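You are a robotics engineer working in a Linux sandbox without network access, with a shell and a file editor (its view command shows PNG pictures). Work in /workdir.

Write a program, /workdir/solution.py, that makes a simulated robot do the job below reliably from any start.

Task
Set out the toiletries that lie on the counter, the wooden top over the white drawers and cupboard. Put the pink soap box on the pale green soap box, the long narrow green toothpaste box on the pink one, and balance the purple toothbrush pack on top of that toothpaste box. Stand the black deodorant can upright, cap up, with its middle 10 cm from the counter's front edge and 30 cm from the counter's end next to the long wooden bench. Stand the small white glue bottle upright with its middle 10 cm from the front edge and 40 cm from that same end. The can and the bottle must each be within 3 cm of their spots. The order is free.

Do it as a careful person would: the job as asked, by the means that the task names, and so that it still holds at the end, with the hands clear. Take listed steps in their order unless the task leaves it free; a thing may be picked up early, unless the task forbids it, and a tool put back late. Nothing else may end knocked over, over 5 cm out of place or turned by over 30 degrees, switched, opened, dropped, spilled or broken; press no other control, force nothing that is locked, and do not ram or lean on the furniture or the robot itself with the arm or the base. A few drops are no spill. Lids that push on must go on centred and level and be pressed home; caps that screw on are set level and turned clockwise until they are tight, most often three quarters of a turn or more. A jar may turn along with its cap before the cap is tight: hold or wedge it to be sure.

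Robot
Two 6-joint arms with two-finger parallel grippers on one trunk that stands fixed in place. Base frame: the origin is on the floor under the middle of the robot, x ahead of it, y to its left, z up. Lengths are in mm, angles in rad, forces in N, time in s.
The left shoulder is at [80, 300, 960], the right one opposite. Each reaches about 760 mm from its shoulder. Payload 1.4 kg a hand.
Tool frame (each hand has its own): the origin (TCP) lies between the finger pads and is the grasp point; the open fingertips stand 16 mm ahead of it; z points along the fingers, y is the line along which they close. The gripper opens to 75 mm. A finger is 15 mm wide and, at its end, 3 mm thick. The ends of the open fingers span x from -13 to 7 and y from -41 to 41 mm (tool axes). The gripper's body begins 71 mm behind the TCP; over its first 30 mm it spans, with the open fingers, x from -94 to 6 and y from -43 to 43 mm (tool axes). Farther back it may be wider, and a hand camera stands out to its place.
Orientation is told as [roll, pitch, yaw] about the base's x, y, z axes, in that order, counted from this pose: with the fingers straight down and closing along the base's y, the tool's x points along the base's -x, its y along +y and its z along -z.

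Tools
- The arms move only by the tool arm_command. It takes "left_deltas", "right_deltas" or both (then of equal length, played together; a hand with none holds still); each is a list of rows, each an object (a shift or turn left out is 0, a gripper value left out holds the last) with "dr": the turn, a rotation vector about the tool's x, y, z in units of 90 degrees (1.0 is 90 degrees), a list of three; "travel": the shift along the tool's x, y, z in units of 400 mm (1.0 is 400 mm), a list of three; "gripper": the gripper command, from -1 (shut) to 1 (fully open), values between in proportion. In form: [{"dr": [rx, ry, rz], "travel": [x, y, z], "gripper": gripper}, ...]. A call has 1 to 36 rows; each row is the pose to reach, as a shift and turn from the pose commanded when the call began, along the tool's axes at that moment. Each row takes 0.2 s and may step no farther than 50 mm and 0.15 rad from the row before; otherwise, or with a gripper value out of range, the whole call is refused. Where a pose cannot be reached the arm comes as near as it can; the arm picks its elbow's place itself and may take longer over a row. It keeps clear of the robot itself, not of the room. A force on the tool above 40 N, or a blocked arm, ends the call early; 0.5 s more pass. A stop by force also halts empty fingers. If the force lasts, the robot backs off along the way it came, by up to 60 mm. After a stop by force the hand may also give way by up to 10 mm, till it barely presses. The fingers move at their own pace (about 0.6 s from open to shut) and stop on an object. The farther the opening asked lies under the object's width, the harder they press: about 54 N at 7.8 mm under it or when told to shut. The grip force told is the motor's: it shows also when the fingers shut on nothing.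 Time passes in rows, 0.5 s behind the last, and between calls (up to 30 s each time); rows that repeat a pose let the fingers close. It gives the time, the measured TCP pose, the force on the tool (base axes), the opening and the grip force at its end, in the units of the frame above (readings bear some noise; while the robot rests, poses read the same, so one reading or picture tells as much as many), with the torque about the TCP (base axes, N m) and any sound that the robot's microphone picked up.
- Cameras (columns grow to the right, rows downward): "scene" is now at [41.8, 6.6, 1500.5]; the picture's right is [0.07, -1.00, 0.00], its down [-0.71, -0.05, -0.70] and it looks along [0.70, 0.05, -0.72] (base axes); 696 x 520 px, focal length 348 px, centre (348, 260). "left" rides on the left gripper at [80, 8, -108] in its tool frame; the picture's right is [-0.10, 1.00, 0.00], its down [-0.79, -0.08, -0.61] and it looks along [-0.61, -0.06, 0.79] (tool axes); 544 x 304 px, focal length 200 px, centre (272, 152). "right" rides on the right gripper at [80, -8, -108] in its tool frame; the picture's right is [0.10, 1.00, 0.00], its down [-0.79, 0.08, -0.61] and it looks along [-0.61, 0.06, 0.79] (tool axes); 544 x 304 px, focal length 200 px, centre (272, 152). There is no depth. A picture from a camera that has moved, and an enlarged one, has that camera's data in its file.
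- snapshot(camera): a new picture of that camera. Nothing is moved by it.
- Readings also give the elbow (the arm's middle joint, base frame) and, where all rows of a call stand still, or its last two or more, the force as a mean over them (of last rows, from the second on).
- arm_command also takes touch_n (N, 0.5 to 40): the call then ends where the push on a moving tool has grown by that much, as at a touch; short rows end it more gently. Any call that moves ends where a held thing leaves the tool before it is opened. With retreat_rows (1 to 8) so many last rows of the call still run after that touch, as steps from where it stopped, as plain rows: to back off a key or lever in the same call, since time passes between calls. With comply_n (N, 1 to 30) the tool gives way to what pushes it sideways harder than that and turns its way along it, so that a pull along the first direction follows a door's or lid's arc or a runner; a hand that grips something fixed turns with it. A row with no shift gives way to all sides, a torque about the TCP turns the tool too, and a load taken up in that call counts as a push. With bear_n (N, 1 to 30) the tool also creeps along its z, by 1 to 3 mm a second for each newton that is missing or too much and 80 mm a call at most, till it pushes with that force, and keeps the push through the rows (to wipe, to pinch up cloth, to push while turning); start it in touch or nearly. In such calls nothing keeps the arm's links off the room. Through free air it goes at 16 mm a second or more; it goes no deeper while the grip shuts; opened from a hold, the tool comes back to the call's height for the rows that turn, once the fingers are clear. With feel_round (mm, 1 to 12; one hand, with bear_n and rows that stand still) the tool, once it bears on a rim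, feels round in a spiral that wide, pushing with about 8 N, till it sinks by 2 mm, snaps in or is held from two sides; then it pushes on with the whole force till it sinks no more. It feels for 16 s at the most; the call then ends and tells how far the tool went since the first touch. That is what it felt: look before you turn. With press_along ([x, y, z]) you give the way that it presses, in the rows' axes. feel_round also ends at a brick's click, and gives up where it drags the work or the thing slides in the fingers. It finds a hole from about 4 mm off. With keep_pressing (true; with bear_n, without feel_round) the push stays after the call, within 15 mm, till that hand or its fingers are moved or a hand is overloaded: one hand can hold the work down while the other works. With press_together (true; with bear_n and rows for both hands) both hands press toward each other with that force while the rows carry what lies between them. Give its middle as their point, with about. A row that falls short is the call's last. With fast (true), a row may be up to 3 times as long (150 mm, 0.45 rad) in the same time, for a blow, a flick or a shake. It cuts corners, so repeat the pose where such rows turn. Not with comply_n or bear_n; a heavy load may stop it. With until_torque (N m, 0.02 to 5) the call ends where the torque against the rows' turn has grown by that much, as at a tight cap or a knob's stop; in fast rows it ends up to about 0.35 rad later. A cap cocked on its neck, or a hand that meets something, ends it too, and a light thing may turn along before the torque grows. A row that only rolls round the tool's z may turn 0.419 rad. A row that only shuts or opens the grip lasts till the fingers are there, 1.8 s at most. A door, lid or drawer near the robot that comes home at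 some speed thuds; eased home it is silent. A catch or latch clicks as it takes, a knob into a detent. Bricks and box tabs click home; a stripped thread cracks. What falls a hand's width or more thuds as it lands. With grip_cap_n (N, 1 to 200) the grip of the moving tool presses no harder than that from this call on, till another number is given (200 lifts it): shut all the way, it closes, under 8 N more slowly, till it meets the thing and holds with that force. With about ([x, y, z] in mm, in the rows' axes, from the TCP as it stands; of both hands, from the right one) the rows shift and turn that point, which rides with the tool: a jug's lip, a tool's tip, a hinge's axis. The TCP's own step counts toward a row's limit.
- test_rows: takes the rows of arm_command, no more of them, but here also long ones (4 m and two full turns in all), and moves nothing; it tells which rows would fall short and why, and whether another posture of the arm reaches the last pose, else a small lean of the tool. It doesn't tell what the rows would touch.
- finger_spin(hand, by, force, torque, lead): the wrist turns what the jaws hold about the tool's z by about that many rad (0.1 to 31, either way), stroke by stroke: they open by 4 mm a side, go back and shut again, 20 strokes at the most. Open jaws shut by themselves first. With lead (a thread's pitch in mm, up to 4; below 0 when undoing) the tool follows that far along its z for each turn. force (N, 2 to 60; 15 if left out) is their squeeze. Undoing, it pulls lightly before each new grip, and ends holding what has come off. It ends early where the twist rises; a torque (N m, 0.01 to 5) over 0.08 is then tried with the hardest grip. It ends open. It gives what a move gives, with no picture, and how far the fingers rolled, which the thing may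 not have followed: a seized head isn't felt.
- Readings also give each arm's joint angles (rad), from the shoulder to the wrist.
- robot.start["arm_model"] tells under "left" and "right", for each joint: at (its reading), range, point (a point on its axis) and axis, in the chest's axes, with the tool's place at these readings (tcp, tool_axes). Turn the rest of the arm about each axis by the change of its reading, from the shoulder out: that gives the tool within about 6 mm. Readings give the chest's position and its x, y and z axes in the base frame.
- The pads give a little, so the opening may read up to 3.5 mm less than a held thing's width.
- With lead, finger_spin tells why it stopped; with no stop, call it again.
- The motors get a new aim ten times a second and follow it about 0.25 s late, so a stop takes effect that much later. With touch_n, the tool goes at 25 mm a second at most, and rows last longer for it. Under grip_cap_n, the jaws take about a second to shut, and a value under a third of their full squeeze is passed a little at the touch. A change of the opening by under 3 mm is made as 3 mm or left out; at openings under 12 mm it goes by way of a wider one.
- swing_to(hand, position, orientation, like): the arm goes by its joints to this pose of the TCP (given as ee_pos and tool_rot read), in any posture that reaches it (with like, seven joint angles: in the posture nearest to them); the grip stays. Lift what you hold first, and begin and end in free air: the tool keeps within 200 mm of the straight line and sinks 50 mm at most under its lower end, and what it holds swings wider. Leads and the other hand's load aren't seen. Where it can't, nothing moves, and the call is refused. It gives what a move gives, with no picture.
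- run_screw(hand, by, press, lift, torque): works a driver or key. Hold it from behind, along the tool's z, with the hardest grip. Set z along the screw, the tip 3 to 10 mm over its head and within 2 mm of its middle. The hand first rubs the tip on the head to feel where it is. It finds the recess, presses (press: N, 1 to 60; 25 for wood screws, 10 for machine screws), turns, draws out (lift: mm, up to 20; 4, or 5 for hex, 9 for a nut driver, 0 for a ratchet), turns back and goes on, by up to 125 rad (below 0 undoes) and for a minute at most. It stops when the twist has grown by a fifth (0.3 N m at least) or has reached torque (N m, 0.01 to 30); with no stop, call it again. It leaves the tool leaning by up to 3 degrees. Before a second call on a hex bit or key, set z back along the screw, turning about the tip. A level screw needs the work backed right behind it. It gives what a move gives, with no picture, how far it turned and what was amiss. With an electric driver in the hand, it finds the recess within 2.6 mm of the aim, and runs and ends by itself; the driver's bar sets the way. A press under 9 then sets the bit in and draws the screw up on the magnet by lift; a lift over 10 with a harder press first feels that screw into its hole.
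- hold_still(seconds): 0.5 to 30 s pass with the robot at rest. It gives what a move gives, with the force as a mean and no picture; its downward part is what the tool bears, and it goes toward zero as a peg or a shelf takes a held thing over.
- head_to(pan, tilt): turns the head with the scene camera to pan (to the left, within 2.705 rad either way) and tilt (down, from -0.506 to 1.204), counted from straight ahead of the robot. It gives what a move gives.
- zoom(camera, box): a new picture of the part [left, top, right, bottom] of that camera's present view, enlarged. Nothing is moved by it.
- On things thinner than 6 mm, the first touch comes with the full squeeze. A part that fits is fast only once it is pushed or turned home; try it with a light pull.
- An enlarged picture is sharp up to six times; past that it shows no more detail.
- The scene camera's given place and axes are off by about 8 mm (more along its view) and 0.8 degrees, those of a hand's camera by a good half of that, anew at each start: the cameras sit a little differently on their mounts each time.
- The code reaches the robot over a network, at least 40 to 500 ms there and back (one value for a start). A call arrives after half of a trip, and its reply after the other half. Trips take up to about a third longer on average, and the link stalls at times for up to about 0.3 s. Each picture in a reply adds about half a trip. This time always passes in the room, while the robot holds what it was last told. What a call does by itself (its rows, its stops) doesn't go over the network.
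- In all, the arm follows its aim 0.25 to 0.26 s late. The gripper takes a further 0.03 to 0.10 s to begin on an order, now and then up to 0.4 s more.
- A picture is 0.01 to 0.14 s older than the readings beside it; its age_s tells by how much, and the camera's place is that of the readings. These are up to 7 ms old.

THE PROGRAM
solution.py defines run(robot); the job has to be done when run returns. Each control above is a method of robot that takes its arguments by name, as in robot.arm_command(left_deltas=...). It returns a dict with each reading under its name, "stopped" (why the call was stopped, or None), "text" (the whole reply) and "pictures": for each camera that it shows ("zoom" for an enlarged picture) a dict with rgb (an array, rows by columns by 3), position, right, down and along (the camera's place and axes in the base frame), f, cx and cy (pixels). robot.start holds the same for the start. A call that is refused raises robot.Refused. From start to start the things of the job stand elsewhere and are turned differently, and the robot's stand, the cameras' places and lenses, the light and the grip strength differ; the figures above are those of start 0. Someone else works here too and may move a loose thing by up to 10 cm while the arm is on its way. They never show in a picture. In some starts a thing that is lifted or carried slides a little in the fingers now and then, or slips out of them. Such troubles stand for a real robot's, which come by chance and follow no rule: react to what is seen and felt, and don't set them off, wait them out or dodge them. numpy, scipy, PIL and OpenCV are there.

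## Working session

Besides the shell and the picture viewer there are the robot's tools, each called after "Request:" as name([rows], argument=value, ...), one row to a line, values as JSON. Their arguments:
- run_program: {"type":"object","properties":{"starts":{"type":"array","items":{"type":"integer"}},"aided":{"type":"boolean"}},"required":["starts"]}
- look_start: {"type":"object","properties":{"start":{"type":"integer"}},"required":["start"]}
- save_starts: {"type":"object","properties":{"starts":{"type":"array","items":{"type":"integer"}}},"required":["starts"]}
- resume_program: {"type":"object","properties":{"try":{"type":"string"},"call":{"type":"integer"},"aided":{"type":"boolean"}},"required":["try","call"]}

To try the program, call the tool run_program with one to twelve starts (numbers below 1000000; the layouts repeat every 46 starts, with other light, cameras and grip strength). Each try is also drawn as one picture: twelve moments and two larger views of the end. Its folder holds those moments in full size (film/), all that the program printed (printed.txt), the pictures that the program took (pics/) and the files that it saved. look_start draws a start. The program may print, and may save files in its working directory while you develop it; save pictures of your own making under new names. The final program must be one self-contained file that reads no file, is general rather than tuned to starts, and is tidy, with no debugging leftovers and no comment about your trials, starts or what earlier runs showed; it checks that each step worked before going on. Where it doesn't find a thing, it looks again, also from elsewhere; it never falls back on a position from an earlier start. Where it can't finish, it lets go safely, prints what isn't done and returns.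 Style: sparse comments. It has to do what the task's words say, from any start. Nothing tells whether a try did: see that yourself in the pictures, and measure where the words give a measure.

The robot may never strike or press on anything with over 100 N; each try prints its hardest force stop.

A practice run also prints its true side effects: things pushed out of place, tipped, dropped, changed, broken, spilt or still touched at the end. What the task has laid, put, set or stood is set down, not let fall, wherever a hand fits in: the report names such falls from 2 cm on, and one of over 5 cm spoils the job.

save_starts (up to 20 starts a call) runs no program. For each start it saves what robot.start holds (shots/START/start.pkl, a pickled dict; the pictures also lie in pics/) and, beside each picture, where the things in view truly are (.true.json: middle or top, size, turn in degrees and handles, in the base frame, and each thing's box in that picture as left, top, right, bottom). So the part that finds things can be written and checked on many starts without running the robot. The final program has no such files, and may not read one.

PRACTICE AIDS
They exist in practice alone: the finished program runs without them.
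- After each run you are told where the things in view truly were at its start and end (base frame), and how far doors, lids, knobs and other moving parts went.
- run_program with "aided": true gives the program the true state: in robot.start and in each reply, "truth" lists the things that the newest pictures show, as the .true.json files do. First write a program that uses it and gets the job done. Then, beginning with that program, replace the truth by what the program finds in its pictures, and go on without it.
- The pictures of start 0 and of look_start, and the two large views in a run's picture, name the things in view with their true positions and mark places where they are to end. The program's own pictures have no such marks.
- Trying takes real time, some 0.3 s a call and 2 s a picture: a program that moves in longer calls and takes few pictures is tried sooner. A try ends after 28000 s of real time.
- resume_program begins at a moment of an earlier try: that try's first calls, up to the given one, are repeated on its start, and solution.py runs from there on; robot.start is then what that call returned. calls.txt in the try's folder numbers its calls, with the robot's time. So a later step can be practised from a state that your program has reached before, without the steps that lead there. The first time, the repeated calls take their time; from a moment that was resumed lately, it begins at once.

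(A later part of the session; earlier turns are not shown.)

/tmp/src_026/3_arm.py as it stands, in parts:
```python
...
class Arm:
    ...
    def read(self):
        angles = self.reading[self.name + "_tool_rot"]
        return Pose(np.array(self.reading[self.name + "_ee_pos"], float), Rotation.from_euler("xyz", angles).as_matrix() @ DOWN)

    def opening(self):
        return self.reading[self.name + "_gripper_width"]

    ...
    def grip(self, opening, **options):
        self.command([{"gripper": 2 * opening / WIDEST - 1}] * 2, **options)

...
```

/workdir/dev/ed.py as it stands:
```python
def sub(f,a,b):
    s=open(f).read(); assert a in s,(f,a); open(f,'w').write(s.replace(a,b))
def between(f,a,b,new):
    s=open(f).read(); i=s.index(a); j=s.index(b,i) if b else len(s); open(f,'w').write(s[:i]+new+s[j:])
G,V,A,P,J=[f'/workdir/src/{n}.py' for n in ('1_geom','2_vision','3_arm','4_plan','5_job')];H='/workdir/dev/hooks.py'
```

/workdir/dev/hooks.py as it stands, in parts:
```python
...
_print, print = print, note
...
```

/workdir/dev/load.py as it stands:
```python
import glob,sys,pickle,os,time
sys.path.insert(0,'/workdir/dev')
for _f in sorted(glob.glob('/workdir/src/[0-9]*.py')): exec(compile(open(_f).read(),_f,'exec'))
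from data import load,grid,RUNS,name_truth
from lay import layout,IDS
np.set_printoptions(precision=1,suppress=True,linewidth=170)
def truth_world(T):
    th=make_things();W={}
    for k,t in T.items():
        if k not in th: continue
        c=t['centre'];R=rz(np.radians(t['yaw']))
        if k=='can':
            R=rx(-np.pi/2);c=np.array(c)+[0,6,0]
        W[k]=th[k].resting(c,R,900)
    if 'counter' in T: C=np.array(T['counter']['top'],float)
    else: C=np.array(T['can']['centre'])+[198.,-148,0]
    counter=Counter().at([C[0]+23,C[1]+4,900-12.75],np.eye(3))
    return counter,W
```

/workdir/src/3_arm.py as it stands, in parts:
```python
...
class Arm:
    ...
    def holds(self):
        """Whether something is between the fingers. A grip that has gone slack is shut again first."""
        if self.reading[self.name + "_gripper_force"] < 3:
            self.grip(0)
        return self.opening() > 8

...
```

Request:
run_program(starts=[180,88,226,188,206,227,229,193,223,189,196,219])

```text
start 180: the program ran to its end; ended at 463 s after 237 calls; force stops 0; side effects: none; picture: runs/028_start180/film.png
truly, at the start (base frame, mm): soap box middle [473.0, 28.0, 915.0], turned 67.0 degrees; soap box middle [483.0, -246.0, 915.0], turned -106.0 degrees; toothpaste box middle [651.0, -244.0, 917.0], turned -89.0 degrees; toothbrush pack middle [590.0, -200.0, 907.0], turned -90.0 degrees; deodorant can middle [470.0, 278.0, 924.0], turned 180.0 degrees; counter top [668.0, 130.0, 900.0], turned 90.0 degrees; glue bottle middle [602.0, 262.0, 944.0], turned -77.0 degrees; deodorant cap middle [470.0, 328.0, 924.0], turned 180.0 degrees; glue cap middle [602.0, 262.0, 993.0], turned -77.0 degrees; orange juice bottle middle [580.0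, 460.0, 1016.0], turned -100.0 degrees; drink can middle [540.0, 560.0, 957.0], turned -100.0 degrees; top drawer unit drawer middle [627.0, 430.0, 781.0], slid to 0.0 (shut 0.0, open 475.0); lid middle [580.0, 460.0, 1129.0], turned -100.0 degrees; right stock cupboard door middle [427.0, -219.0, 511.0], turned to 0.0 degrees (shut 0.0, open 108.0); second drawer unit drawer middle [627.0, 430.0, 637.0], slid to 0.0 (shut 0.0, open 475.0)
truly, at the end (base frame, mm): soap box middle [484.0, -246.0, 946.0], turned 74.0 degrees; soap box middle [483.0, -246.0, 915.0], turned -106.0 degrees; toothpaste box middle [486.0, -247.0, 979.0], turned -106.0 degrees; toothbrush pack middle [488.0, -247.0, 1003.0], turned -115.0 degrees; deodorant can middle [492.0, 339.0, 958.0], turned 173.0 degrees; counter top [668.0, 130.0, 900.0], turned 90.0 degrees; glue bottle middle [490.0, 231.0, 944.0], turned -83.0 degrees; deodorant cap middle [492.0, 339.0, 1008.0], turned 173.0 degrees; drink can middle [540.0, 560.0, 957.0], turned -100.0 degrees; lid middle [580.0, 460.0, 1129.0], turned -100.0 degrees; orange juice bottle middle [580.0, 460.0, 1016.0], turned -100.0 degrees; glue cap middle [490.0, 231.0, 993.0], turned -83.0 degrees
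truly, parts that move: top drawer unit drawer slides from 0 (shut) to 475 (open) mm: 0 at the start, 0 to 0 on the way, 0 at the end; right stock cupboard door turns from 0 (shut) to 108 (open) degrees: 0 at the start, 0 to 0 on the way, 0 at the end; second drawer unit drawer slides from 0 (shut) to 475 (open) mm: 0 at the start, 0 to 0 on the way, 0 at the end; light switch rocker turns from -7 (shut) to 7 (open) degrees: 7 at the start, 7 to 7 on the way, 7 at the end; left stock cupboard door turns from 0 (shut) to 108 (open) degrees: 0 at the start, 0 to 0 on the way, 0 at the end
can glue >paste >paste pink >pack >pack paste pack [237:All toiletries are set out.] real 499

start 88: the program ran to its end; ended at 408 s after 243 calls; force stops 0; side effects: none; picture: runs/028_start88/film.png
truly, at the start (base frame, mm): soap box middle [473.0, 28.0, 915.0], turned 67.0 degrees; soap box middle [483.0, -246.0, 915.0], turned -106.0 degrees; toothpaste box middle [651.0, -244.0, 917.0], turned -89.0 degrees; toothbrush pack middle [590.0, -200.0, 907.0], turned -90.0 degrees; deodorant can middle [470.0, 278.0, 924.0], turned 180.0 degrees; counter top [668.0, 130.0, 900.0], turned 90.0 degrees; glue bottle middle [602.0, 262.0, 944.0], turned -77.0 degrees; deodorant cap middle [470.0, 328.0, 924.0], turned 180.0 degrees; glue cap middle [602.0, 262.0, 993.0], turned -77.0 degrees; orange juice bottle middle [580.0, 460.0, 1016.0], turned -100.0 degrees; drink can middle [540.0, 560.0, 957.0], turned -100.0 degrees; top drawer unit drawer middle [627.0, 430.0, 781.0], slid to 0.0 (shut 0.0, open 475.0); lid middle [580.0, 460.0, 1129.0], turned -100.0 degrees; right stock cupboard door middle [427.0, -219.0, 511.0], turned to 0.0 degrees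 (shut 0.0, open 108.0); second drawer unit drawer middle [627.0, 430.0, 637.0], slid to 0.0 (shut 0.0, open 475.0)
truly, at the end (base frame, mm): soap box middle [483.0, -246.0, 946.0], turned 74.0 degrees; soap box middle [483.0, -246.0, 915.0], turned -106.0 degrees; toothpaste box middle [484.0, -247.0, 979.0], turned -113.0 degrees; toothbrush pack middle [487.0, -244.0, 1003.0], turned -112.0 degrees; deodorant can middle [490.0, 338.0, 958.0], turned 172.0 degrees; counter top [668.0, 130.0, 900.0], turned 90.0 degrees; glue bottle middle [484.0, 233.0, 944.0], turned -87.0 degrees; deodorant cap middle [490.0, 338.0, 1008.0], turned 172.0 degrees; drink can middle [540.0, 560.0, 957.0], turned -100.0 degrees; lid middle [580.0, 460.0, 1129.0], turned -100.0 degrees; orange juice bottle middle [580.0, 460.0, 1016.0], turned -100.0 degrees; glue cap middle [484.0, 233.0, 993.0], turned -87.0 degrees
truly, parts that move: top drawer unit drawer slides from 0 (shut) to 475 (open) mm: 0 at the start, 0 to 0 on the way, 0 at the end; right stock cupboard door turns from 0 (shut) to 108 (open) degrees: 0 at the start, 0 to 0 on the way, 0 at the end; second drawer unit drawer slides from 0 (shut) to 475 (open) mm: 0 at the start, 0 to 0 on the way, 0 at the end; light switch rocker turns from -7 (shut) to 7 (open) degrees: 7 at the start, 7 to 7 on the way, 7 at the end; left stock cupboard door turns from 0 (shut) to 108 (open) degrees: 0 at the start, 0 to 0 on the way, 0 at the end
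can glue >paste >pack >paste pink [140:STOP stopped in row 1 (right hand): the held thing left the tool; the commanded pose is now the measured one] [140:PUTDOWN pink] [145:the pink soap box was badly held] pink paste pack [243:All toiletries are set out.] real 454

start 226: the program ran to its end; ended at 391 s after 194 calls; force stops 0; side effects: none; picture: runs/028_start226/film.png
truly, at the start (base frame, mm): soap box middle [473.0, 28.0, 915.0], turned 67.0 degrees; soap box middle [483.0, -246.0, 915.0], turned -106.0 degrees; toothpaste box middle [651.0, -244.0, 917.0], turned -89.0 degrees; toothbrush pack middle [590.0, -200.0, 907.0], turned -90.0 degrees; deodorant can middle [470.0, 278.0, 924.0], turned 180.0 degrees; counter top [668.0, 130.0, 900.0], turned 90.0 degrees; glue bottle middle [602.0, 262.0, 944.0], turned -77.0 degrees; deodorant cap middle [470.0, 328.0, 924.0], turned 180.0 degrees; glue cap middle [602.0, 262.0, 993.0], turned -77.0 degrees; orange juice bottle middle [580.0, 460.0, 1016.0], turned -100.0 degrees; drink can middle [540.0, 560.0, 957.0], turned -100.0 degrees; top drawer unit drawer middle [627.0, 430.0, 781.0], slid to 0.0 (shut 0.0, open 475.0); lid middle [580.0, 460.0, 1129.0], turned -100.0 degrees; right stock cupboard door middle [427.0, -219.0, 511.0], turned to 0.0 degrees (shut 0.0, open 108.0); second drawer unit drawer middle [627.0, 430.0, 637.0], slid to 0.0 (shut 0.0, open 475.0)
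truly, at the end (base frame, mm): soap box middle [482.0, -247.0, 946.0], turned 74.0 degrees; soap box middle [483.0, -246.0, 915.0], turned -106.0 degrees; toothpaste box middle [485.0, -247.0, 979.0], turned -114.0 degrees; toothbrush pack middle [489.0, -247.0, 1003.0], turned -114.0 degrees; deodorant can middle [492.0, 338.0, 958.0], turned 174.0 degrees; counter top [668.0, 130.0, 900.0], turned 90.0 degrees; glue bottle middle [489.0, 231.0, 944.0], turned -72.0 degrees; deodorant cap middle [492.0, 338.0, 1008.0], turned 174.0 degrees; drink can middle [540.0, 560.0, 957.0], turned -100.0 degrees; lid middle [580.0, 460.0, 1129.0], turned -100.0 degrees; orange juice bottle middle [580.0, 460.0, 1016.0], turned -100.0 degrees; glue cap middle [489.0, 231.0, 993.0], turned -72.0 degrees
truly, parts that move: top drawer unit drawer slides from 0 (shut) to 475 (open) mm: 0 at the start, 0 to 0 on the way, 0 at the end; right stock cupboard door turns from 0 (shut) to 108 (open) degrees: 0 at the start, 0 to 0 on the way, 0 at the end; second drawer unit drawer slides from 0 (shut) to 475 (open) mm: 0 at the start, 0 to 0 on the way, 0 at the end; light switch rocker turns from -7 (shut) to 7 (open) degrees: 7 at the start, 7 to 7 on the way, 7 at the end; left stock cupboard door turns from 0 (shut) to 108 (open) degrees: 0 at the start, 0 to 0 on the way, 0 at the end
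can glue >paste pink >pack paste pack [194:All toiletries are set out.] real 437

start 188: the program ran to its end; ended at 589 s after 265 calls; force stops 0; side effects: none; picture: runs/028_start188/film.png
truly, at the start (base frame, mm): soap box middle [530.0, -7.0, 915.0], turned 84.0 degrees; soap box middle [574.0, -119.0, 915.0], turned 10.0 degrees; toothpaste box middle [615.0, -285.0, 917.0], turned 109.0 degrees; toothbrush pack middle [832.0, -212.0, 907.0], turned 59.0 degrees; deodorant can middle [570.0, 278.0, 924.0], turned 180.0 degrees; counter top [768.0, 130.0, 900.0], turned 90.0 degrees; glue bottle middle [694.0, 297.0, 944.0], turned 61.0 degrees; deodorant cap middle [570.0, 328.0, 924.0], turned 180.0 degrees; glue cap middle [694.0, 297.0, 993.0], turned 61.0 degrees; orange juice bottle middle [680.0, 460.0, 1016.0], turned -100.0 degrees; drink can middle [640.0, 560.0, 957.0], turned -100.0 degrees; top drawer unit drawer middle [727.0, 430.0, 781.0], slid to 0.0 (shut 0.0, open 475.0); right stock cupboard door middle [527.0, -219.0, 511.0], turned to 0.0 degrees (shut 0.0, open 108.0); lid middle [680.0, 460.0, 1129.0], turned -100.0 degrees; second drawer unit drawer middle [727.0, 430.0, 637.0], slid to 0.0 (shut 0.0, open 475.0)
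truly, at the end (base frame, mm): soap box middle [575.0, -118.0, 946.0], turned 10.0 degrees; soap box middle [574.0, -119.0, 915.0], turned 10.0 degrees; toothpaste box middle [576.0, -119.0, 979.0], turned 10.0 degrees; toothbrush pack middle [581.0, -120.0, 1003.0], turned 9.0 degrees; deodorant can middle [596.0, 335.0, 958.0], turned 73.0 degrees; counter top [768.0, 130.0, 900.0], turned 90.0 degrees; glue bottle middle [595.0, 234.0, 944.0], turned 52.0 degrees
truly, parts that move: top drawer unit drawer slides from 0 (shut) to 475 (open) mm: 0 at the start, 0 to 0 on the way, 0 at the end; right stock cupboard door turns from 0 (shut) to 108 (open) degrees: 0 at the start, 0 to 0 on the way, 0 at the end; second drawer unit drawer slides from 0 (shut) to 475 (open) mm: 0 at the start, 0 to 0 on the way, 0 at the end; light switch rocker turns from -7 (shut) to 7 (open) degrees: 7 at the start, 7 to 7 on the way, 7 at the end; left stock cupboard door turns from 0 (shut) to 108 (open) degrees: 0 at the start, 0 to 0 on the way, 0 at the end
can [24:the deodorant can cannot be reached that way] >can can glue >paste >pack >pack >pack pink paste pack [265:All toiletries are set out.] real 614

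start 206: the program ran to its end; ended at 382 s after 199 calls; force stops 0; side effects: none; picture: runs/028_start206/film.png
truly, at the start (base frame, mm): soap box middle [477.0, 21.0, 915.0], turned -62.0 degrees; soap box middle [453.0, -186.0, 915.0], turned -13.0 degrees; toothpaste box middle [631.0, -274.0, 917.0], turned 82.0 degrees; toothbrush pack middle [717.0, -201.0, 907.0], turned -89.0 degrees; deodorant can middle [470.0, 278.0, 924.0], turned 180.0 degrees; counter top [668.0, 130.0, 900.0], turned 90.0 degrees; glue bottle middle [582.0, 183.0, 944.0], turned -105.0 degrees; deodorant cap middle [470.0, 328.0, 924.0], turned 180.0 degrees; glue cap middle [582.0, 183.0, 993.0], turned -105.0 degrees; orange juice bottle middle [580.0, 460.0, 1016.0], turned -100.0 degrees; drink can middle [540.0, 560.0, 957.0], turned -100.0 degrees; top drawer unit drawer middle [627.0, 430.0, 781.0], slid to 0.0 (shut 0.0, open 475.0); lid middle [580.0, 460.0, 1129.0], turned -100.0 degrees; right stock cupboard door middle [427.0, -219.0, 511.0], turned to 0.0 degrees (shut 0.0, open 108.0); second drawer unit drawer middle [627.0, 430.0, 637.0], slid to 0.0 (shut 0.0, open 475.0)
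truly, at the end (base frame, mm): soap box middle [453.0, -185.0, 946.0], turned -29.0 degrees; soap box middle [453.0, -186.0, 915.0], turned -13.0 degrees; toothpaste box middle [451.0, -184.0, 979.0], turned -29.0 degrees; toothbrush pack middle [454.0, -186.0, 1003.0], turned 150.0 degrees; deodorant can middle [493.0, 339.0, 958.0], turned 173.0 degrees; counter top [668.0, 130.0, 900.0], turned 90.0 degrees; glue bottle middle [486.0, 238.0, 944.0], turned -91.0 degrees; deodorant cap middle [493.0, 339.0, 1008.0], turned 173.0 degrees; drink can middle [540.0, 560.0, 957.0], turned -100.0 degrees; lid middle [580.0, 460.0, 1129.0], turned -100.0 degrees; orange juice bottle middle [580.0, 460.0, 1016.0], turned -100.0 degrees
truly, parts that move: top drawer unit drawer slides from 0 (shut) to 475 (open) mm: 0 at the start, 0 to 0 on the way, 0 at the end; right stock cupboard door turns from 0 (shut) to 108 (open) degrees: 0 at the start, 0 to 0 on the way, 0 at the end; second drawer unit drawer slides from 0 (shut) to 475 (open) mm: 0 at the start, 0 to 0 on the way, 0 at the end; left stock cupboard door turns from 0 (shut) to 108 (open) degrees: 0 at the start, 0 to 0 on the way, 0 at the end; light switch rocker turns from -7 (shut) to 7 (open) degrees: 7 at the start, 7 to 7 on the way, 7 at the end
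can glue >paste pink paste >pack >pack pack [199:All toiletries are set out.] real 485

start 227: the program ran to its end; ended at 419 s after 196 calls; force stops 0; side effects: none; picture: runs/028_start227/film.png
truly, at the start (base frame, mm): soap box middle [520.0, 13.0, 915.0], turned 106.0 degrees; soap box middle [480.0, -189.0, 915.0], turned 86.0 degrees; toothpaste box middle [638.0, -268.0, 917.0], turned -33.0 degrees; toothbrush pack middle [733.0, -86.0, 907.0], turned -133.0 degrees; deodorant can middle [520.0, 278.0, 924.0], turned 180.0 degrees; counter top [718.0, 130.0, 900.0], turned 90.0 degrees; glue bottle middle [654.0, 278.0, 944.0], turned 52.0 degrees; deodorant cap middle [520.0, 328.0, 924.0], turned 180.0 degrees; glue cap middle [654.0, 278.0, 993.0], turned 52.0 degrees; orange juice bottle middle [630.0, 460.0, 1016.0], turned -100.0 degrees; top drawer unit drawer middle [677.0, 430.0, 781.0], slid to 0.0 (shut 0.0, open 475.0); drink can middle [590.0, 560.0, 957.0], turned -100.0 degrees; lid middle [630.0, 460.0, 1129.0], turned -100.0 degrees; right stock cupboard door middle [477.0, -219.0, 511.0], turned to 0.0 degrees (shut 0.0, open 108.0); second drawer unit drawer middle [677.0, 430.0, 637.0], slid to 0.0 (shut 0.0, open 475.0)
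truly, at the end (base frame, mm): soap box middle [482.0, -191.0, 946.0], turned 79.0 degrees; soap box middle [480.0, -189.0, 915.0], turned 86.0 degrees; toothpaste box middle [484.0, -191.0, 979.0], turned 64.0 degrees; toothbrush pack middle [490.0, -192.0, 1003.0], turned -124.0 degrees; deodorant can middle [540.0, 342.0, 958.0], turned 173.0 degrees; counter top [718.0, 130.0, 900.0], turned 90.0 degrees; glue bottle middle [541.0, 240.0, 944.0], turned 40.0 degrees; deodorant cap middle [540.0, 342.0, 1008.0], turned 173.0 degrees
truly, parts that move: top drawer unit drawer slides from 0 (shut) to 475 (open) mm: 0 at the start, 0 to 0 on the way, 0 at the end; right stock cupboard door turns from 0 (shut) to 108 (open) degrees: 0 at the start, 0 to 0 on the way, 0 at the end; second drawer unit drawer slides from 0 (shut) to 475 (open) mm: 0 at the start, 0 to 0 on the way, 0 at the end; left stock cupboard door turns from 0 (shut) to 108 (open) degrees: 0 at the start, 0 to 0 on the way, 0 at the end
can [25:the deodorant can cannot be reached that way] can glue >pink >paste pink paste pack [196:All toiletries are set out.] real 441

start 229: the program ran to its end; ended at 384 s after 209 calls; force stops 0; side effects: none; picture: runs/028_start229/film.png
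truly, at the start (base frame, mm): soap box middle [467.0, -21.0, 915.0], turned 157.0 degrees; soap box middle [435.0, -304.0, 915.0], turned -113.0 degrees; toothpaste box middle [520.0, -320.0, 917.0], turned 90.0 degrees; toothbrush pack middle [600.0, -307.0, 907.0], turned 90.0 degrees; deodorant can middle [470.0, 228.0, 924.0], turned 180.0 degrees; counter top [668.0, 80.0, 900.0], turned 90.0 degrees; glue bottle middle [589.0, 187.0, 944.0], turned 34.0 degrees; deodorant cap middle [470.0, 278.0, 924.0], turned 180.0 degrees; orange juice bottle middle [580.0, 410.0, 1016.0], turned -100.0 degrees; glue cap middle [589.0, 187.0, 993.0], turned 34.0 degrees; drink can middle [540.0, 510.0, 957.0], turned -100.0 degrees; top drawer unit drawer middle [627.0, 380.0, 781.0], slid to 0.0 (shut 0.0, open 475.0); lid middle [580.0, 410.0, 1129.0], turned -100.0 degrees; right stock cupboard door middle [427.0, -269.0, 511.0], turned to 0.0 degrees (shut 0.0, open 108.0); second drawer unit drawer middle [627.0, 380.0, 637.0], slid to 0.0 (shut 0.0, open 475.0)
truly, at the end (base frame, mm): soap box middle [438.0, -305.0, 946.0], turned -113.0 degrees; soap box middle [435.0, -304.0, 915.0], turned -113.0 degrees; toothpaste box middle [438.0, -308.0, 979.0], turned 68.0 degrees; toothbrush pack middle [441.0, -309.0, 1003.0], turned -128.0 degrees; deodorant can middle [491.0, 290.0, 958.0], turned 155.0 degrees; counter top [668.0, 80.0, 900.0], turned 90.0 degrees; glue bottle middle [492.0, 186.0, 944.0], turned 51.0 degrees; drink can middle [540.0, 510.0, 957.0], turned -100.0 degrees; deodorant cap middle [491.0, 290.0, 1008.0], turned 155.0 degrees; lid middle [580.0, 410.0, 1129.0], turned -100.0 degrees; orange juice bottle middle [580.0, 410.0, 1016.0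], turned -100.0 degrees
truly, parts that move: top drawer unit drawer slides from 0 (shut) to 475 (open) mm: 0 at the start, 0 to 0 on the way, 0 at the end; right stock cupboard door turns from 0 (shut) to 108 (open) degrees: 0 at the start, 0 to 0 on the way, 0 at the end; second drawer unit drawer slides from 0 (shut) to 475 (open) mm: 0 at the start, 0 to 0 on the way, 0 at the end; light switch rocker turns from -7 (shut) to 7 (open) degrees: 7 at the start, 7 to 7 on the way, 7 at the end; left stock cupboard door turns from 0 (shut) to 108 (open) degrees: 0 at the start, 0 to 0 on the way, 0 at the end
can glue >paste >pack >pack pink paste pack [209:All toiletries are set out.] real 445

start 193: the program ran to its end; ended at 384 s after 190 calls; force stops 0; side effects: none; picture: runs/028_start193/film.png
truly, at the start (base frame, mm): soap box middle [528.0, -15.0, 915.0], turned -46.0 degrees; soap box middle [481.0, -270.0, 915.0], turned -112.0 degrees; toothpaste box middle [522.0, -383.0, 917.0], turned -165.0 degrees; toothbrush pack middle [716.0, -219.0, 907.0], turned 137.0 degrees; deodorant can middle [520.0, 228.0, 924.0], turned 180.0 degrees; counter top [718.0, 80.0, 900.0], turned 90.0 degrees; glue bottle middle [654.0, 155.0, 944.0], turned 113.0 degrees; deodorant cap middle [520.0, 278.0, 924.0], turned 180.0 degrees; orange juice bottle middle [630.0, 410.0, 1016.0], turned -100.0 degrees; drink can middle [590.0, 510.0, 957.0], turned -100.0 degrees; top drawer unit drawer middle [677.0, 380.0, 781.0], slid to 0.0 (shut 0.0, open 475.0); glue cap middle [654.0, 155.0, 993.0], turned 112.0 degrees; lid middle [630.0, 410.0, 1129.0], turned -100.0 degrees; second drawer unit drawer middle [677.0, 380.0, 637.0],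 slid to 0.0 (shut 0.0, open 475.0); right stock cupboard door middle [477.0, -269.0, 511.0], turned to 0.0 degrees (shut 0.0, open 108.0)
truly, at the end (base frame, mm): soap box middle [482.0, -272.0, 946.0], turned 68.0 degrees; soap box middle [481.0, -270.0, 915.0], turned -112.0 degrees; toothpaste box middle [484.0, -273.0, 979.0], turned -112.0 degrees; toothbrush pack middle [488.0, -271.0, 1003.0], turned -121.0 degrees; deodorant can middle [540.0, 291.0, 958.0], turned 164.0 degrees; counter top [718.0, 80.0, 900.0], turned 90.0 degrees; glue bottle middle [547.0, 190.0, 944.0], turned 175.0 degrees; drink can middle [590.0, 510.0, 957.0], turned -100.0 degrees; deodorant cap middle [540.0, 291.0, 1008.0], turned 164.0 degrees
truly, parts that move: top drawer unit drawer slides from 0 (shut) to 475 (open) mm: 0 at the start, 0 to 0 on the way, 0 at the end; second drawer unit drawer slides from 0 (shut) to 475 (open) mm: 0 at the start, 0 to 0 on the way, 0 at the end; right stock cupboard door turns from 0 (shut) to 108 (open) degrees: 0 at the start, 0 to 0 on the way, 0 at the end; left stock cupboard door turns from 0 (shut) to 108 (open) degrees: 0 at the start, 0 to 0 on the way, 0 at the end; light switch rocker turns from -7 (shut) to 7 (open) degrees: 7 at the start, 7 to 7 on the way, 7 at the end
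can glue >pink >pack pink paste pack [190:All toiletries are set out.] real 441

start 223: the program ran to its end; ended at 434 s after 220 calls; force stops 0; side effects: none; picture: runs/028_start223/film.png
truly, at the start (base frame, mm): soap box middle [518.0, 77.0, 915.0], turned 117.0 degrees; soap box middle [494.0, -65.0, 915.0], turned -128.0 degrees; toothpaste box middle [500.0, -247.0, 917.0], turned 177.0 degrees; toothbrush pack middle [748.0, -121.0, 907.0], turned 107.0 degrees; deodorant can middle [520.0, 328.0, 924.0], turned 180.0 degrees; counter top [718.0, 180.0, 900.0], turned 90.0 degrees; glue bottle middle [658.0, 299.0, 944.0], turned 72.0 degrees; deodorant cap middle [520.0, 378.0, 924.0], turned 180.0 degrees; glue cap middle [658.0, 299.0, 993.0], turned 72.0 degrees; orange juice bottle middle [630.0, 510.0, 1016.0], turned -100.0 degrees; top drawer unit drawer middle [677.0, 480.0, 781.0], slid to 0.0 (shut 0.0, open 475.0); drink can middle [590.0, 610.0, 957.0], turned -100.0 degrees; lid middle [630.0, 510.0, 1129.0], turned -100.0 degrees; second drawer unit drawer middle [677.0, 480.0, 637.0], slid to 0.0 (shut 0.0, open 475.0); left stock cupboard door middle [477.0, 129.0, 511.0], turned to 0.0 degrees (shut 0.0, open 108.0); right stock cupboard door middle [477.0, -169.0, 511.0], turned to 0.0 degrees (shut 0.0, open 108.0)
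truly, at the end (base frame, mm): soap box middle [494.0, -66.0, 946.0], turned 97.0 degrees; soap box middle [494.0, -66.0, 915.0], turned -128.0 degrees; toothpaste box middle [495.0, -67.0, 979.0], turned -91.0 degrees; toothbrush pack middle [501.0, -64.0, 1003.0], turned 81.0 degrees; deodorant can middle [540.0, 389.0, 958.0], turned 173.0 degrees; counter top [718.0, 180.0, 900.0], turned 90.0 degrees; glue bottle middle [542.0, 288.0, 944.0], turned 75.0 degrees; deodorant cap middle [540.0, 389.0, 1008.0], turned 173.0 degrees
truly, parts that move: top drawer unit drawer slides from 0 (shut) to 475 (open) mm: 0 at the start, 0 to 0 on the way, 0 at the end; second drawer unit drawer slides from 0 (shut) to 475 (open) mm: 0 at the start, 0 to 0 on the way, 0 at the end; left stock cupboard door turns from 0 (shut) to 108 (open) degrees: 0 at the start, 0 to 0 on the way, 0 at the end; right stock cupboard door turns from 0 (shut) to 108 (open) degrees: 0 at the start, 0 to 0 on the way, 0 at the end; light switch rocker turns from -7 (shut) to 7 (open) degrees: 7 at the start, 7 to 7 on the way, 7 at the end
can can glue >pack [117:the hand's camera does not bear the map out] >pack pink paste pack [220:All toiletries are set out.] real 492

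start 189: the program ran to its end; ended at 354 s after 191 calls; force stops 0; side effects: none; picture: runs/028_start189/film.png
truly, at the start (base frame, mm): soap box middle [435.0, 0.0, 915.0], turned 5.0 degrees; soap box middle [458.0, -224.0, 915.0], turned 109.0 degrees; toothpaste box middle [556.0, -187.0, 917.0], turned -90.0 degrees; toothbrush pack middle [668.0, -80.0, 907.0], turned -96.0 degrees; deodorant can middle [470.0, 278.0, 924.0], turned 180.0 degrees; counter top [668.0, 130.0, 900.0], turned 90.0 degrees; glue bottle middle [594.0, 143.0, 944.0], turned 75.0 degrees; deodorant cap middle [470.0, 328.0, 924.0], turned 180.0 degrees; orange juice bottle middle [580.0, 460.0, 1016.0], turned -100.0 degrees; glue cap middle [594.0, 143.0, 993.0], turned 74.0 degrees; drink can middle [540.0, 560.0, 957.0], turned -100.0 degrees; top drawer unit drawer middle [627.0, 430.0, 781.0], slid to 0.0 (shut 0.0, open 475.0); lid middle [580.0, 460.0, 1129.0], turned -100.0 degrees; right stock cupboard door middle [427.0, -219.0, 511.0], turned to 0.0 degrees (shut 0.0, open 108.0); second drawer unit drawer middle [627.0, 430.0, 637.0], slid to 0.0 (shut 0.0, open 475.0)
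truly, at the end (base frame, mm): soap box middle [460.0, -223.0, 946.0], turned -64.0 degrees; soap box middle [458.0, -224.0, 915.0], turned 109.0 degrees; toothpaste box middle [461.0, -222.0, 979.0], turned 132.0 degrees; toothbrush pack middle [458.0, -216.0, 1003.0], turned 132.0 degrees; deodorant can middle [493.0, 344.0, 958.0], turned 174.0 degrees; counter top [668.0, 130.0, 900.0], turned 90.0 degrees; glue bottle middle [497.0, 239.0, 944.0], turned 31.0 degrees; deodorant cap middle [493.0, 344.0, 1008.0], turned 174.0 degrees; drink can middle [540.0, 560.0, 957.0], turned -100.0 degrees; lid middle [580.0, 460.0, 1129.0], turned -100.0 degrees; orange juice bottle middle [580.0, 460.0, 1016.0], turned -100.0 degrees; glue cap middle [497.0, 239.0, 993.0], turned 31.0 degrees
truly, parts that move: top drawer unit drawer slides from 0 (shut) to 475 (open) mm: 0 at the start, 0 to 0 on the way, 0 at the end; right stock cupboard door turns from 0 (shut) to 108 (open) degrees: 0 at the start, 0 to 0 on the way, 0 at the end; second drawer unit drawer slides from 0 (shut) to 475 (open) mm: 0 at the start, 0 to 0 on the way, 0 at the end; left stock cupboard door turns from 0 (shut) to 108 (open) degrees: 0 at the start, 0 to 0 on the way, 0 at the end; light switch rocker turns from -7 (shut) to 7 (open) degrees: 7 at the start, 7 to 7 on the way, 7 at the end
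can glue >paste pink paste >pack pack [191:All toiletries are set out.] real 438

start 196: the program ran to its end; ended at 423 s after 186 calls; force stops 0; side effects: none; picture: runs/028_start196/film.png
truly, at the start (base frame, mm): soap box middle [512.0, 0.0, 915.0], turned -177.0 degrees; soap box middle [504.0, -86.0, 915.0], turned 176.0 degrees; toothpaste box middle [508.0, -238.0, 917.0], turned -159.0 degrees; toothbrush pack middle [642.0, -243.0, 907.0], turned -80.0 degrees; deodorant can middle [520.0, 278.0, 924.0], turned 180.0 degrees; counter top [718.0, 130.0, 900.0], turned 90.0 degrees; glue bottle middle [657.0, 274.0, 944.0], turned -43.0 degrees; glue cap middle [657.0, 274.0, 993.0], turned -43.0 degrees; orange juice bottle middle [630.0, 460.0, 1016.0], turned -100.0 degrees; top drawer unit drawer middle [677.0, 430.0, 781.0], slid to 0.0 (shut 0.0, open 475.0); drink can middle [590.0, 560.0, 957.0], turned -100.0 degrees; lid middle [630.0, 460.0, 1129.0], turned -100.0 degrees; second drawer unit drawer middle [677.0, 430.0, 637.0], slid to 0.0 (shut 0.0, open 475.0); right stock cupboard door middle [477.0, -219.0, 511.0], turned to 0.0 degrees (shut 0.0, open 108.0); left stock cupboard door middle [477.0, 79.0, 511.0], turned to 0.0 degrees (shut 0.0, open 108.0)
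truly, at the end (base frame, mm): soap box middle [504.0, -144.0, 946.0], turned 175.0 degrees; soap box middle [503.0, -144.0, 915.0], turned 176.0 degrees; toothpaste box middle [504.0, -145.0, 979.0], turned 173.0 degrees; toothbrush pack middle [503.0, -145.0, 1003.0], turned 173.0 degrees; deodorant can middle [543.0, 340.0, 958.0], turned 175.0 degrees; counter top [718.0, 130.0, 900.0], turned 90.0 degrees; glue bottle middle [538.0, 232.0, 944.0], turned 13.0 degrees; deodorant cap middle [543.0, 340.0, 1008.0], turned 175.0 degrees
truly, parts that move: top drawer unit drawer slides from 0 (shut) to 475 (open) mm: 0 at the start, 0 to 0 on the way, 0 at the end; second drawer unit drawer slides from 0 (shut) to 475 (open) mm: 0 at the start, 0 to 0 on the way, 0 at the end; right stock cupboard door turns from 0 (shut) to 108 (open) degrees: 0 at the start, 0 to 0 on the way, 0 at the end; left stock cupboard door turns from 0 (shut) to 108 (open) degrees: 0 at the start, 0 to 0 on the way, 0 at the end
can glue pink [84:the pink soap box is not where it was seen] pink paste >pack pack [186:All toiletries are set out.] real 512

start 219: the program ran to its end; ended at 448 s after 226 calls; force stops 0; side effects: none; picture: runs/028_start219/film.png
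truly, at the start (base frame, mm): soap box middle [508.0, -5.0, 915.0], turned -47.0 degrees; soap box middle [495.0, -129.0, 915.0], turned 17.0 degrees; toothpaste box middle [579.0, -337.0, 917.0], turned -159.0 degrees; toothbrush pack middle [675.0, -120.0, 907.0], turned 81.0 degrees; deodorant can middle [520.0, 228.0, 924.0], turned 180.0 degrees; counter top [718.0, 80.0, 900.0], turned 90.0 degrees; glue bottle middle [666.0, 213.0, 944.0], turned 147.0 degrees; deodorant cap middle [520.0, 278.0, 924.0], turned 180.0 degrees; orange juice bottle middle [630.0, 410.0, 1016.0], turned -100.0 degrees; drink can middle [590.0, 510.0, 957.0], turned -100.0 degrees; glue cap middle [666.0, 213.0, 993.0], turned 147.0 degrees; top drawer unit drawer middle [677.0, 380.0, 781.0], slid to 0.0 (shut 0.0, open 475.0); lid middle [630.0, 410.0, 1129.0], turned -100.0 degrees; second drawer unit drawer middle [677.0, 380.0, 637.0], slid to 0.0 (shut 0.0, open 475.0); right stock cupboard door middle [477.0, -269.0, 511.0], turned to 0.0 degrees (shut 0.0, open 108.0)
truly, at the end (base frame, mm): soap box middle [494.0, -130.0, 946.0], turned -22.0 degrees; soap box middle [495.0, -129.0, 915.0], turned 17.0 degrees; toothpaste box middle [496.0, -130.0, 979.0], turned 157.0 degrees; toothbrush pack middle [496.0, -130.0, 1003.0], turned 149.0 degrees; deodorant can middle [545.0, 288.0, 958.0], turned 164.0 degrees; counter top [718.0, 80.0, 900.0], turned 90.0 degrees; glue bottle middle [537.0, 187.0, 944.0], turned -155.0 degrees; drink can middle [590.0, 510.0, 957.0], turned -100.0 degrees; deodorant cap middle [545.0, 288.0, 1008.0], turned 164.0 degrees
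truly, parts that move: top drawer unit drawer slides from 0 (shut) to 475 (open) mm: 0 at the start, 0 to 0 on the way, 0 at the end; second drawer unit drawer slides from 0 (shut) to 475 (open) mm: 0 at the start, 0 to 0 on the way, 0 at the end; right stock cupboard door turns from 0 (shut) to 108 (open) degrees: 0 at the start, 0 to 0 on the way, 0 at the end; left stock cupboard door turns from 0 (shut) to 108 (open) degrees: 0 at the start, 0 to 0 on the way, 0 at the end
can glue >pack pink [97:the pink soap box is not where it was seen] pink >pack paste pack [226:All toiletries are set out.] real 513
```

```bash
cd /workdir && cp -r src /tmp/src_028 && awk -F'[][]' '$2>=30 && $2<=62 || $2>=112 && $2<=120' runs/028_start223/notes.txt | cut -c1-190; echo; awk -F'[][]' '$2>=134 && $2<=152' runs/028_start88/notes.txt | cut -c1-190; grep -h "lift aside" runs/028_*/notes.txt | cut -c1-70 | head -30
```

```text
[30]   grip 47.9 36.3
[31]   glide 60 x 1 left [5.  1.7 7.1] F [-8.2 -3.6 -5.5]
[32] held can moved [-0.1  0.3 -0.5] [ 0.1 -0.3  0.2] [ 1. 63.] w 47.9
[35] held can moved [-0.  -0.  -0.1] [-0.  -0.1  0. ] [ 1. 64.] w 47.9
[35] look l d [ 0.8  4.3 -2.4  0.  -0.7  0.4] counter:0.81/48 glue:0.94/65
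[38] held can moved [ 0.   0.  -0.1] [-0.1 -0.  -0. ] [ 1. 63.] w 47.9
[38] look l d [-0.2  0.4 -0.6 -0.2  0.2  0. ] counter:0.65/32 glue:0.92/67
[40]   glide down can True 2 dz -0.1 left [-1.1  0.   0. ] [ 0.  -0.4  0.1] F [8.5 0.6 3.9]
[42]   glide 60 x 1 left [-0.2 -0.8  4.1] F [-12.5   0.7  -5.2]
[45] survey juice:0.54 drink:0.60 glue:0.70 can:0.90 paste:0.86 green:0.98 pink:0.87 pack:0.81  
[45] FETCH can left cost 3.0 tilt 40 lean 0 q [  8  23  95  21 -10 -11] [ 1.7  0.  -1.5]
[49] look l d [ 0.3 -0.5  1.1  0.3 -0.2 -0.4] counter:0.80/54 glue:0.96/36 can:0.99/52
[52]   glide 25 x 3 left [1.5 0.6 2.4] F [2.8 0.1 1.3]
[53] look l d [ 0.4 -1.8 -0.  -0.   0.  -0.1] counter:0.85/55 glue:0.92/24 can:0.98/62
[56] look l d [-0.   1.4 -0.8 -0.   0.  -0.1] counter:0.78/37 glue:0.87/36 can:0.98/57
[57]   grip 47.7 36.5
[58]   glide 60 x 1 left [ 6.2  2.6 11.2] F [ 0.5  1.  -4.1]
[59] held can moved [ 0.1 -0.   0.2] [ 0.1 -0.   0. ] [ 1. 55.] w 47.7
[62] held can moved [ 0.  -0.1 -0. ] [0.1 0.1 0. ] [ 1. 55.] w 47.7
[62] look l d [ 1.2  2.3 -1.7  0.4  0.7  0.4] counter:1.00/27 glue:0.83/72
[114] look r d [10.4  1.9  4.  -2.7 -0.6  1. ] counter:0.74/34 pack:1.00/19
[117] look r d [0. 0. 0. 0. 0. 0.] counter:0.45/58 pack:1.00/9
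[117] Trying again: the hand's camera does not bear the map out

[136] look r d [-1.2  0.8 -0.7  0.  -0.1  0.2] counter:1.00/63 glue:1.00/6 pink:0.95/68
[137]   grip 63.0 16.5
[138]   glide 60 x 1 left [2.2 0.8 6.1] F [ 0.1  0.8 -3. ]
[140] STOP stopped in row 1 (right hand): the held thing left the tool; the commanded pose is now the measured one
[140]   grip 35.7 0.1
[140] PUTDOWN pink
[145]   glide 60 x 1 left [ 2.3  0.8 25.8] F [-0.9 -0.6 -2.3]
[145] Trying again: the pink soap box was badly held
[150] survey juice:0.51 can:0.95 drink:0.56 glue:0.82 pink:0.91[-21.4 -17.3 -32.5] paste:0.84 green:0.90 pack:0.91  
[150] FETCH pink right cost 5.2 tilt 37 lean 0 q [ 34  28  85  30 -19 -29] [-3.6 -0.   7.5]
[194]   glide lift aside [ -4.2 -27.3   4.3] 0.0
[55]   glide lift aside [ 5.1 13.   1. ] 18.8
[86]   glide lift aside [  0.9 -13.9  -1.5] 21.9
[197]   glide lift aside [-11.6   1.1   7.7] 25.2
[175]   glide lift aside [-5.6 10.2  7.8] 14.7
[62]   glide lift aside [ -5.7 -11.8   4.8] 21.4
[128]   glide lift aside [ -2.  -13.8   1.3] 19.8
[171]   glide lift aside [  1.8 -27.9  -2.1] 14.8
[35]   glide lift aside [-10.1  -6.9   6.8] 33.6
[30]   glide lift aside [-11.7  -0.1   7.7] 40.4
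```

```bash
cd /workdir && export OMP_NUM_THREADS=1 OPENBLAS_NUM_THREADS=1 && cat > /tmp/e6.py <<'EOF'
exec(open('/workdir/dev/ed.py').read())
sub(A,'''        if self.reading[self.name + "_gripper_force"] < 3:
            self.grip(0)
''','''        for _ in range(2):
            if self.reading[self.name + "_gripper_force"] < 3 and self.opening() > 8:
                self.grip(0)
''')
s=open(G).read().rstrip('\n')+'\n';open(G,'w').write(s)
EOF
python /tmp/e6.py; cat src/[0-9]*.py > /tmp/clean.py; python -m pyflakes /tmp/clean.py 2>&1 | head; awk 'length>120' /tmp/clean.py | wc -l; python - <<'EOF'
import ast,re
src=open('/tmp/clean.py').read();t=ast.parse(src)
names=[n.name for n in ast.walk(t) if isinstance(n,(ast.FunctionDef,ast.ClassDef))]+[x.id for n in t.body if isinstance(n,ast.Assign) for tg in n.targets for x in ast.walk(tg) if isinstance(x,ast.Name)]+[(a.asname or a.name) for n in t.body if isinstance(n,(ast.Import,ast.ImportFrom)) for a in n.names]
print([n for n in set(names) if len(re.findall(r'\b'+n+r'\b',src))<2])
EOF
(python dev/s1.py '[1,2,3]' > /tmp/s1_out.txt 2>&1 &) ; sleep 570; cat /tmp/s1_out.txt | wc -l
```

```text
python3.13: No module named pyflakes
26
['run', '__mul__']
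0
```

```bash
cd /workdir && awk 'length>120 {print FILENAME":"FNR": "$0}' src/*.py | sed 's/^src\///'
```

```text
2_vision.py:78:                 cv2.circle(self.free, tuple(uv.round().astype(int).tolist()), int(self.f * (radius + 18) / depth), 0, -1)
3_arm.py:23:     sections = ((16, -2, 3.5), (4, -13, 7), (-8, -25, 12), (-20, -38, 18), (-32, -58, 25), (-44, -88, 28), (-62, -88, 24))
3_arm.py:31:     hard = np.concatenate([finger, finger * [1, -1, 1], np.stack(combos(np.linspace(6, -92, 5), np.linspace(-44, 44, 7), -64), 1),
3_arm.py:63:         return Pose(np.array(self.reading[self.name + "_ee_pos"], float), Rotation.from_euler("xyz", angles).as_matrix() @ DOWN)
3_arm.py:95:         bend = np.arccos(np.clip((out ** 2 + up ** 2 - UPPER_ARM ** 2 - FOREARM ** 2) / (2 * UPPER_ARM * FOREARM), -1, 1))
3_arm.py:192:             widest = max(norm(np.diff(poses.p, axis=0)).max(), 300 * norm(turn_of(poses.R[1:] @ inv(poses.R[:-1]))).max())
4_plan.py:41:         return Grasps(thing.pose() * twin.pose().inverse() * pick.shifted(UP * RANDOM.uniform(0, 7, (count, 1))), grip, cost)
4_plan.py:70:     cost = np.maximum(arm.strain(pose, reserve), arm.strain(before, reserve)) + 0.3 * arm.strain(backed_off(pose), reserve)
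4_plan.py:94:         order = order[np.unique(np.geomspace(batch, batch + len(order) - 1, batch * batches).round().astype(int)) - batch]
4_plan.py:171:     return free_goals(thing, pose, cost, [other for other in others if other.heights()[1] > support.heights()[1] + 1], 1)
4_plan.py:206:         cost = options.cost[grips[g]] + cost[g].min(1) + crowding(arm, place.pick((g, cost[g].argmin(1))), opening, solids)
4_plan.py:213:             costs.append(cheapest(cost + ease(arm, picks, opening), lambda i: crowding(arm, picks.pick(i), opening, solids), 25, 2)[1])
4_plan.py:230:                 options.append((contact, normal, [twist(np.append(np.zeros(3), UP * angle * t), pivot) for t in (0, 0.3, 0.6, 1)]))
4_plan.py:232:             options.append((thing.p + normal * length, normal, [Pose(-normal * distance * t, np.eye(3)) for t in (0, 0.3, 0.6, 1)]))
4_plan.py:251:         touch = Pose(shove.contact + (4 + sink * np.maximum(slope, 0))[:, None] * shove.normal - apply(R, [2.5, 0, 16]), R)
4_plan.py:266:     """The cheapest series of shoves after which the effort is finite: its whole cost, first shove and that one's plan."""
4_plan.py:286:                 heappush(heap, (total + plan.cost - 4, next(serial), spent + 4 + plan.cost, rest, shove, plan, first or (shove, plan)))
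5_job.py:130:         unsteady = [thing for thing in self.others() if type(thing) is not Bottle and (thing.doubted or not self.carrier())
5_job.py:186:         hand = align(view, marks, self.others(*[mark.name for mark in marks]), hand.p, spread, stages)[0].inverse() * hand
5_job.py:190:         score = sum(max(count * (share - 0.6), -30 if name == "counter" else -3) for name, (share, count) in fits.items())
5_job.py:191:         return score - 2 * doubt, hand, sorted((name for name in misfits if misfits[name] > 4), key=misfits.get, reverse=True)
5_job.py:259:             if not np.isfinite(ease(arm, both, opening, 0) + crowding(arm, both, opening, solids_of(self.others(name)), 0)):
5_job.py:363:             return self.done(target) and self.things[target].carries(thing) and self.things[target].from_middle(thing.p) < 0.55
5_job.py:424:         """The cheapest way to make the thing handy: its whole cost, and its first step (a shove, or None for a move) with a plan."""
5_job.py:433:             ways.append(search_shoves(self.arms, thing, self.counter, solids_of(others), lambda at: min(onward(at), 4 + aside(at))))
5_job.py:494:                 spares = self.good_spares(other, self.when_due(other.name).outlook(other) if not self.done(other.name) else lambda at: 0)
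```

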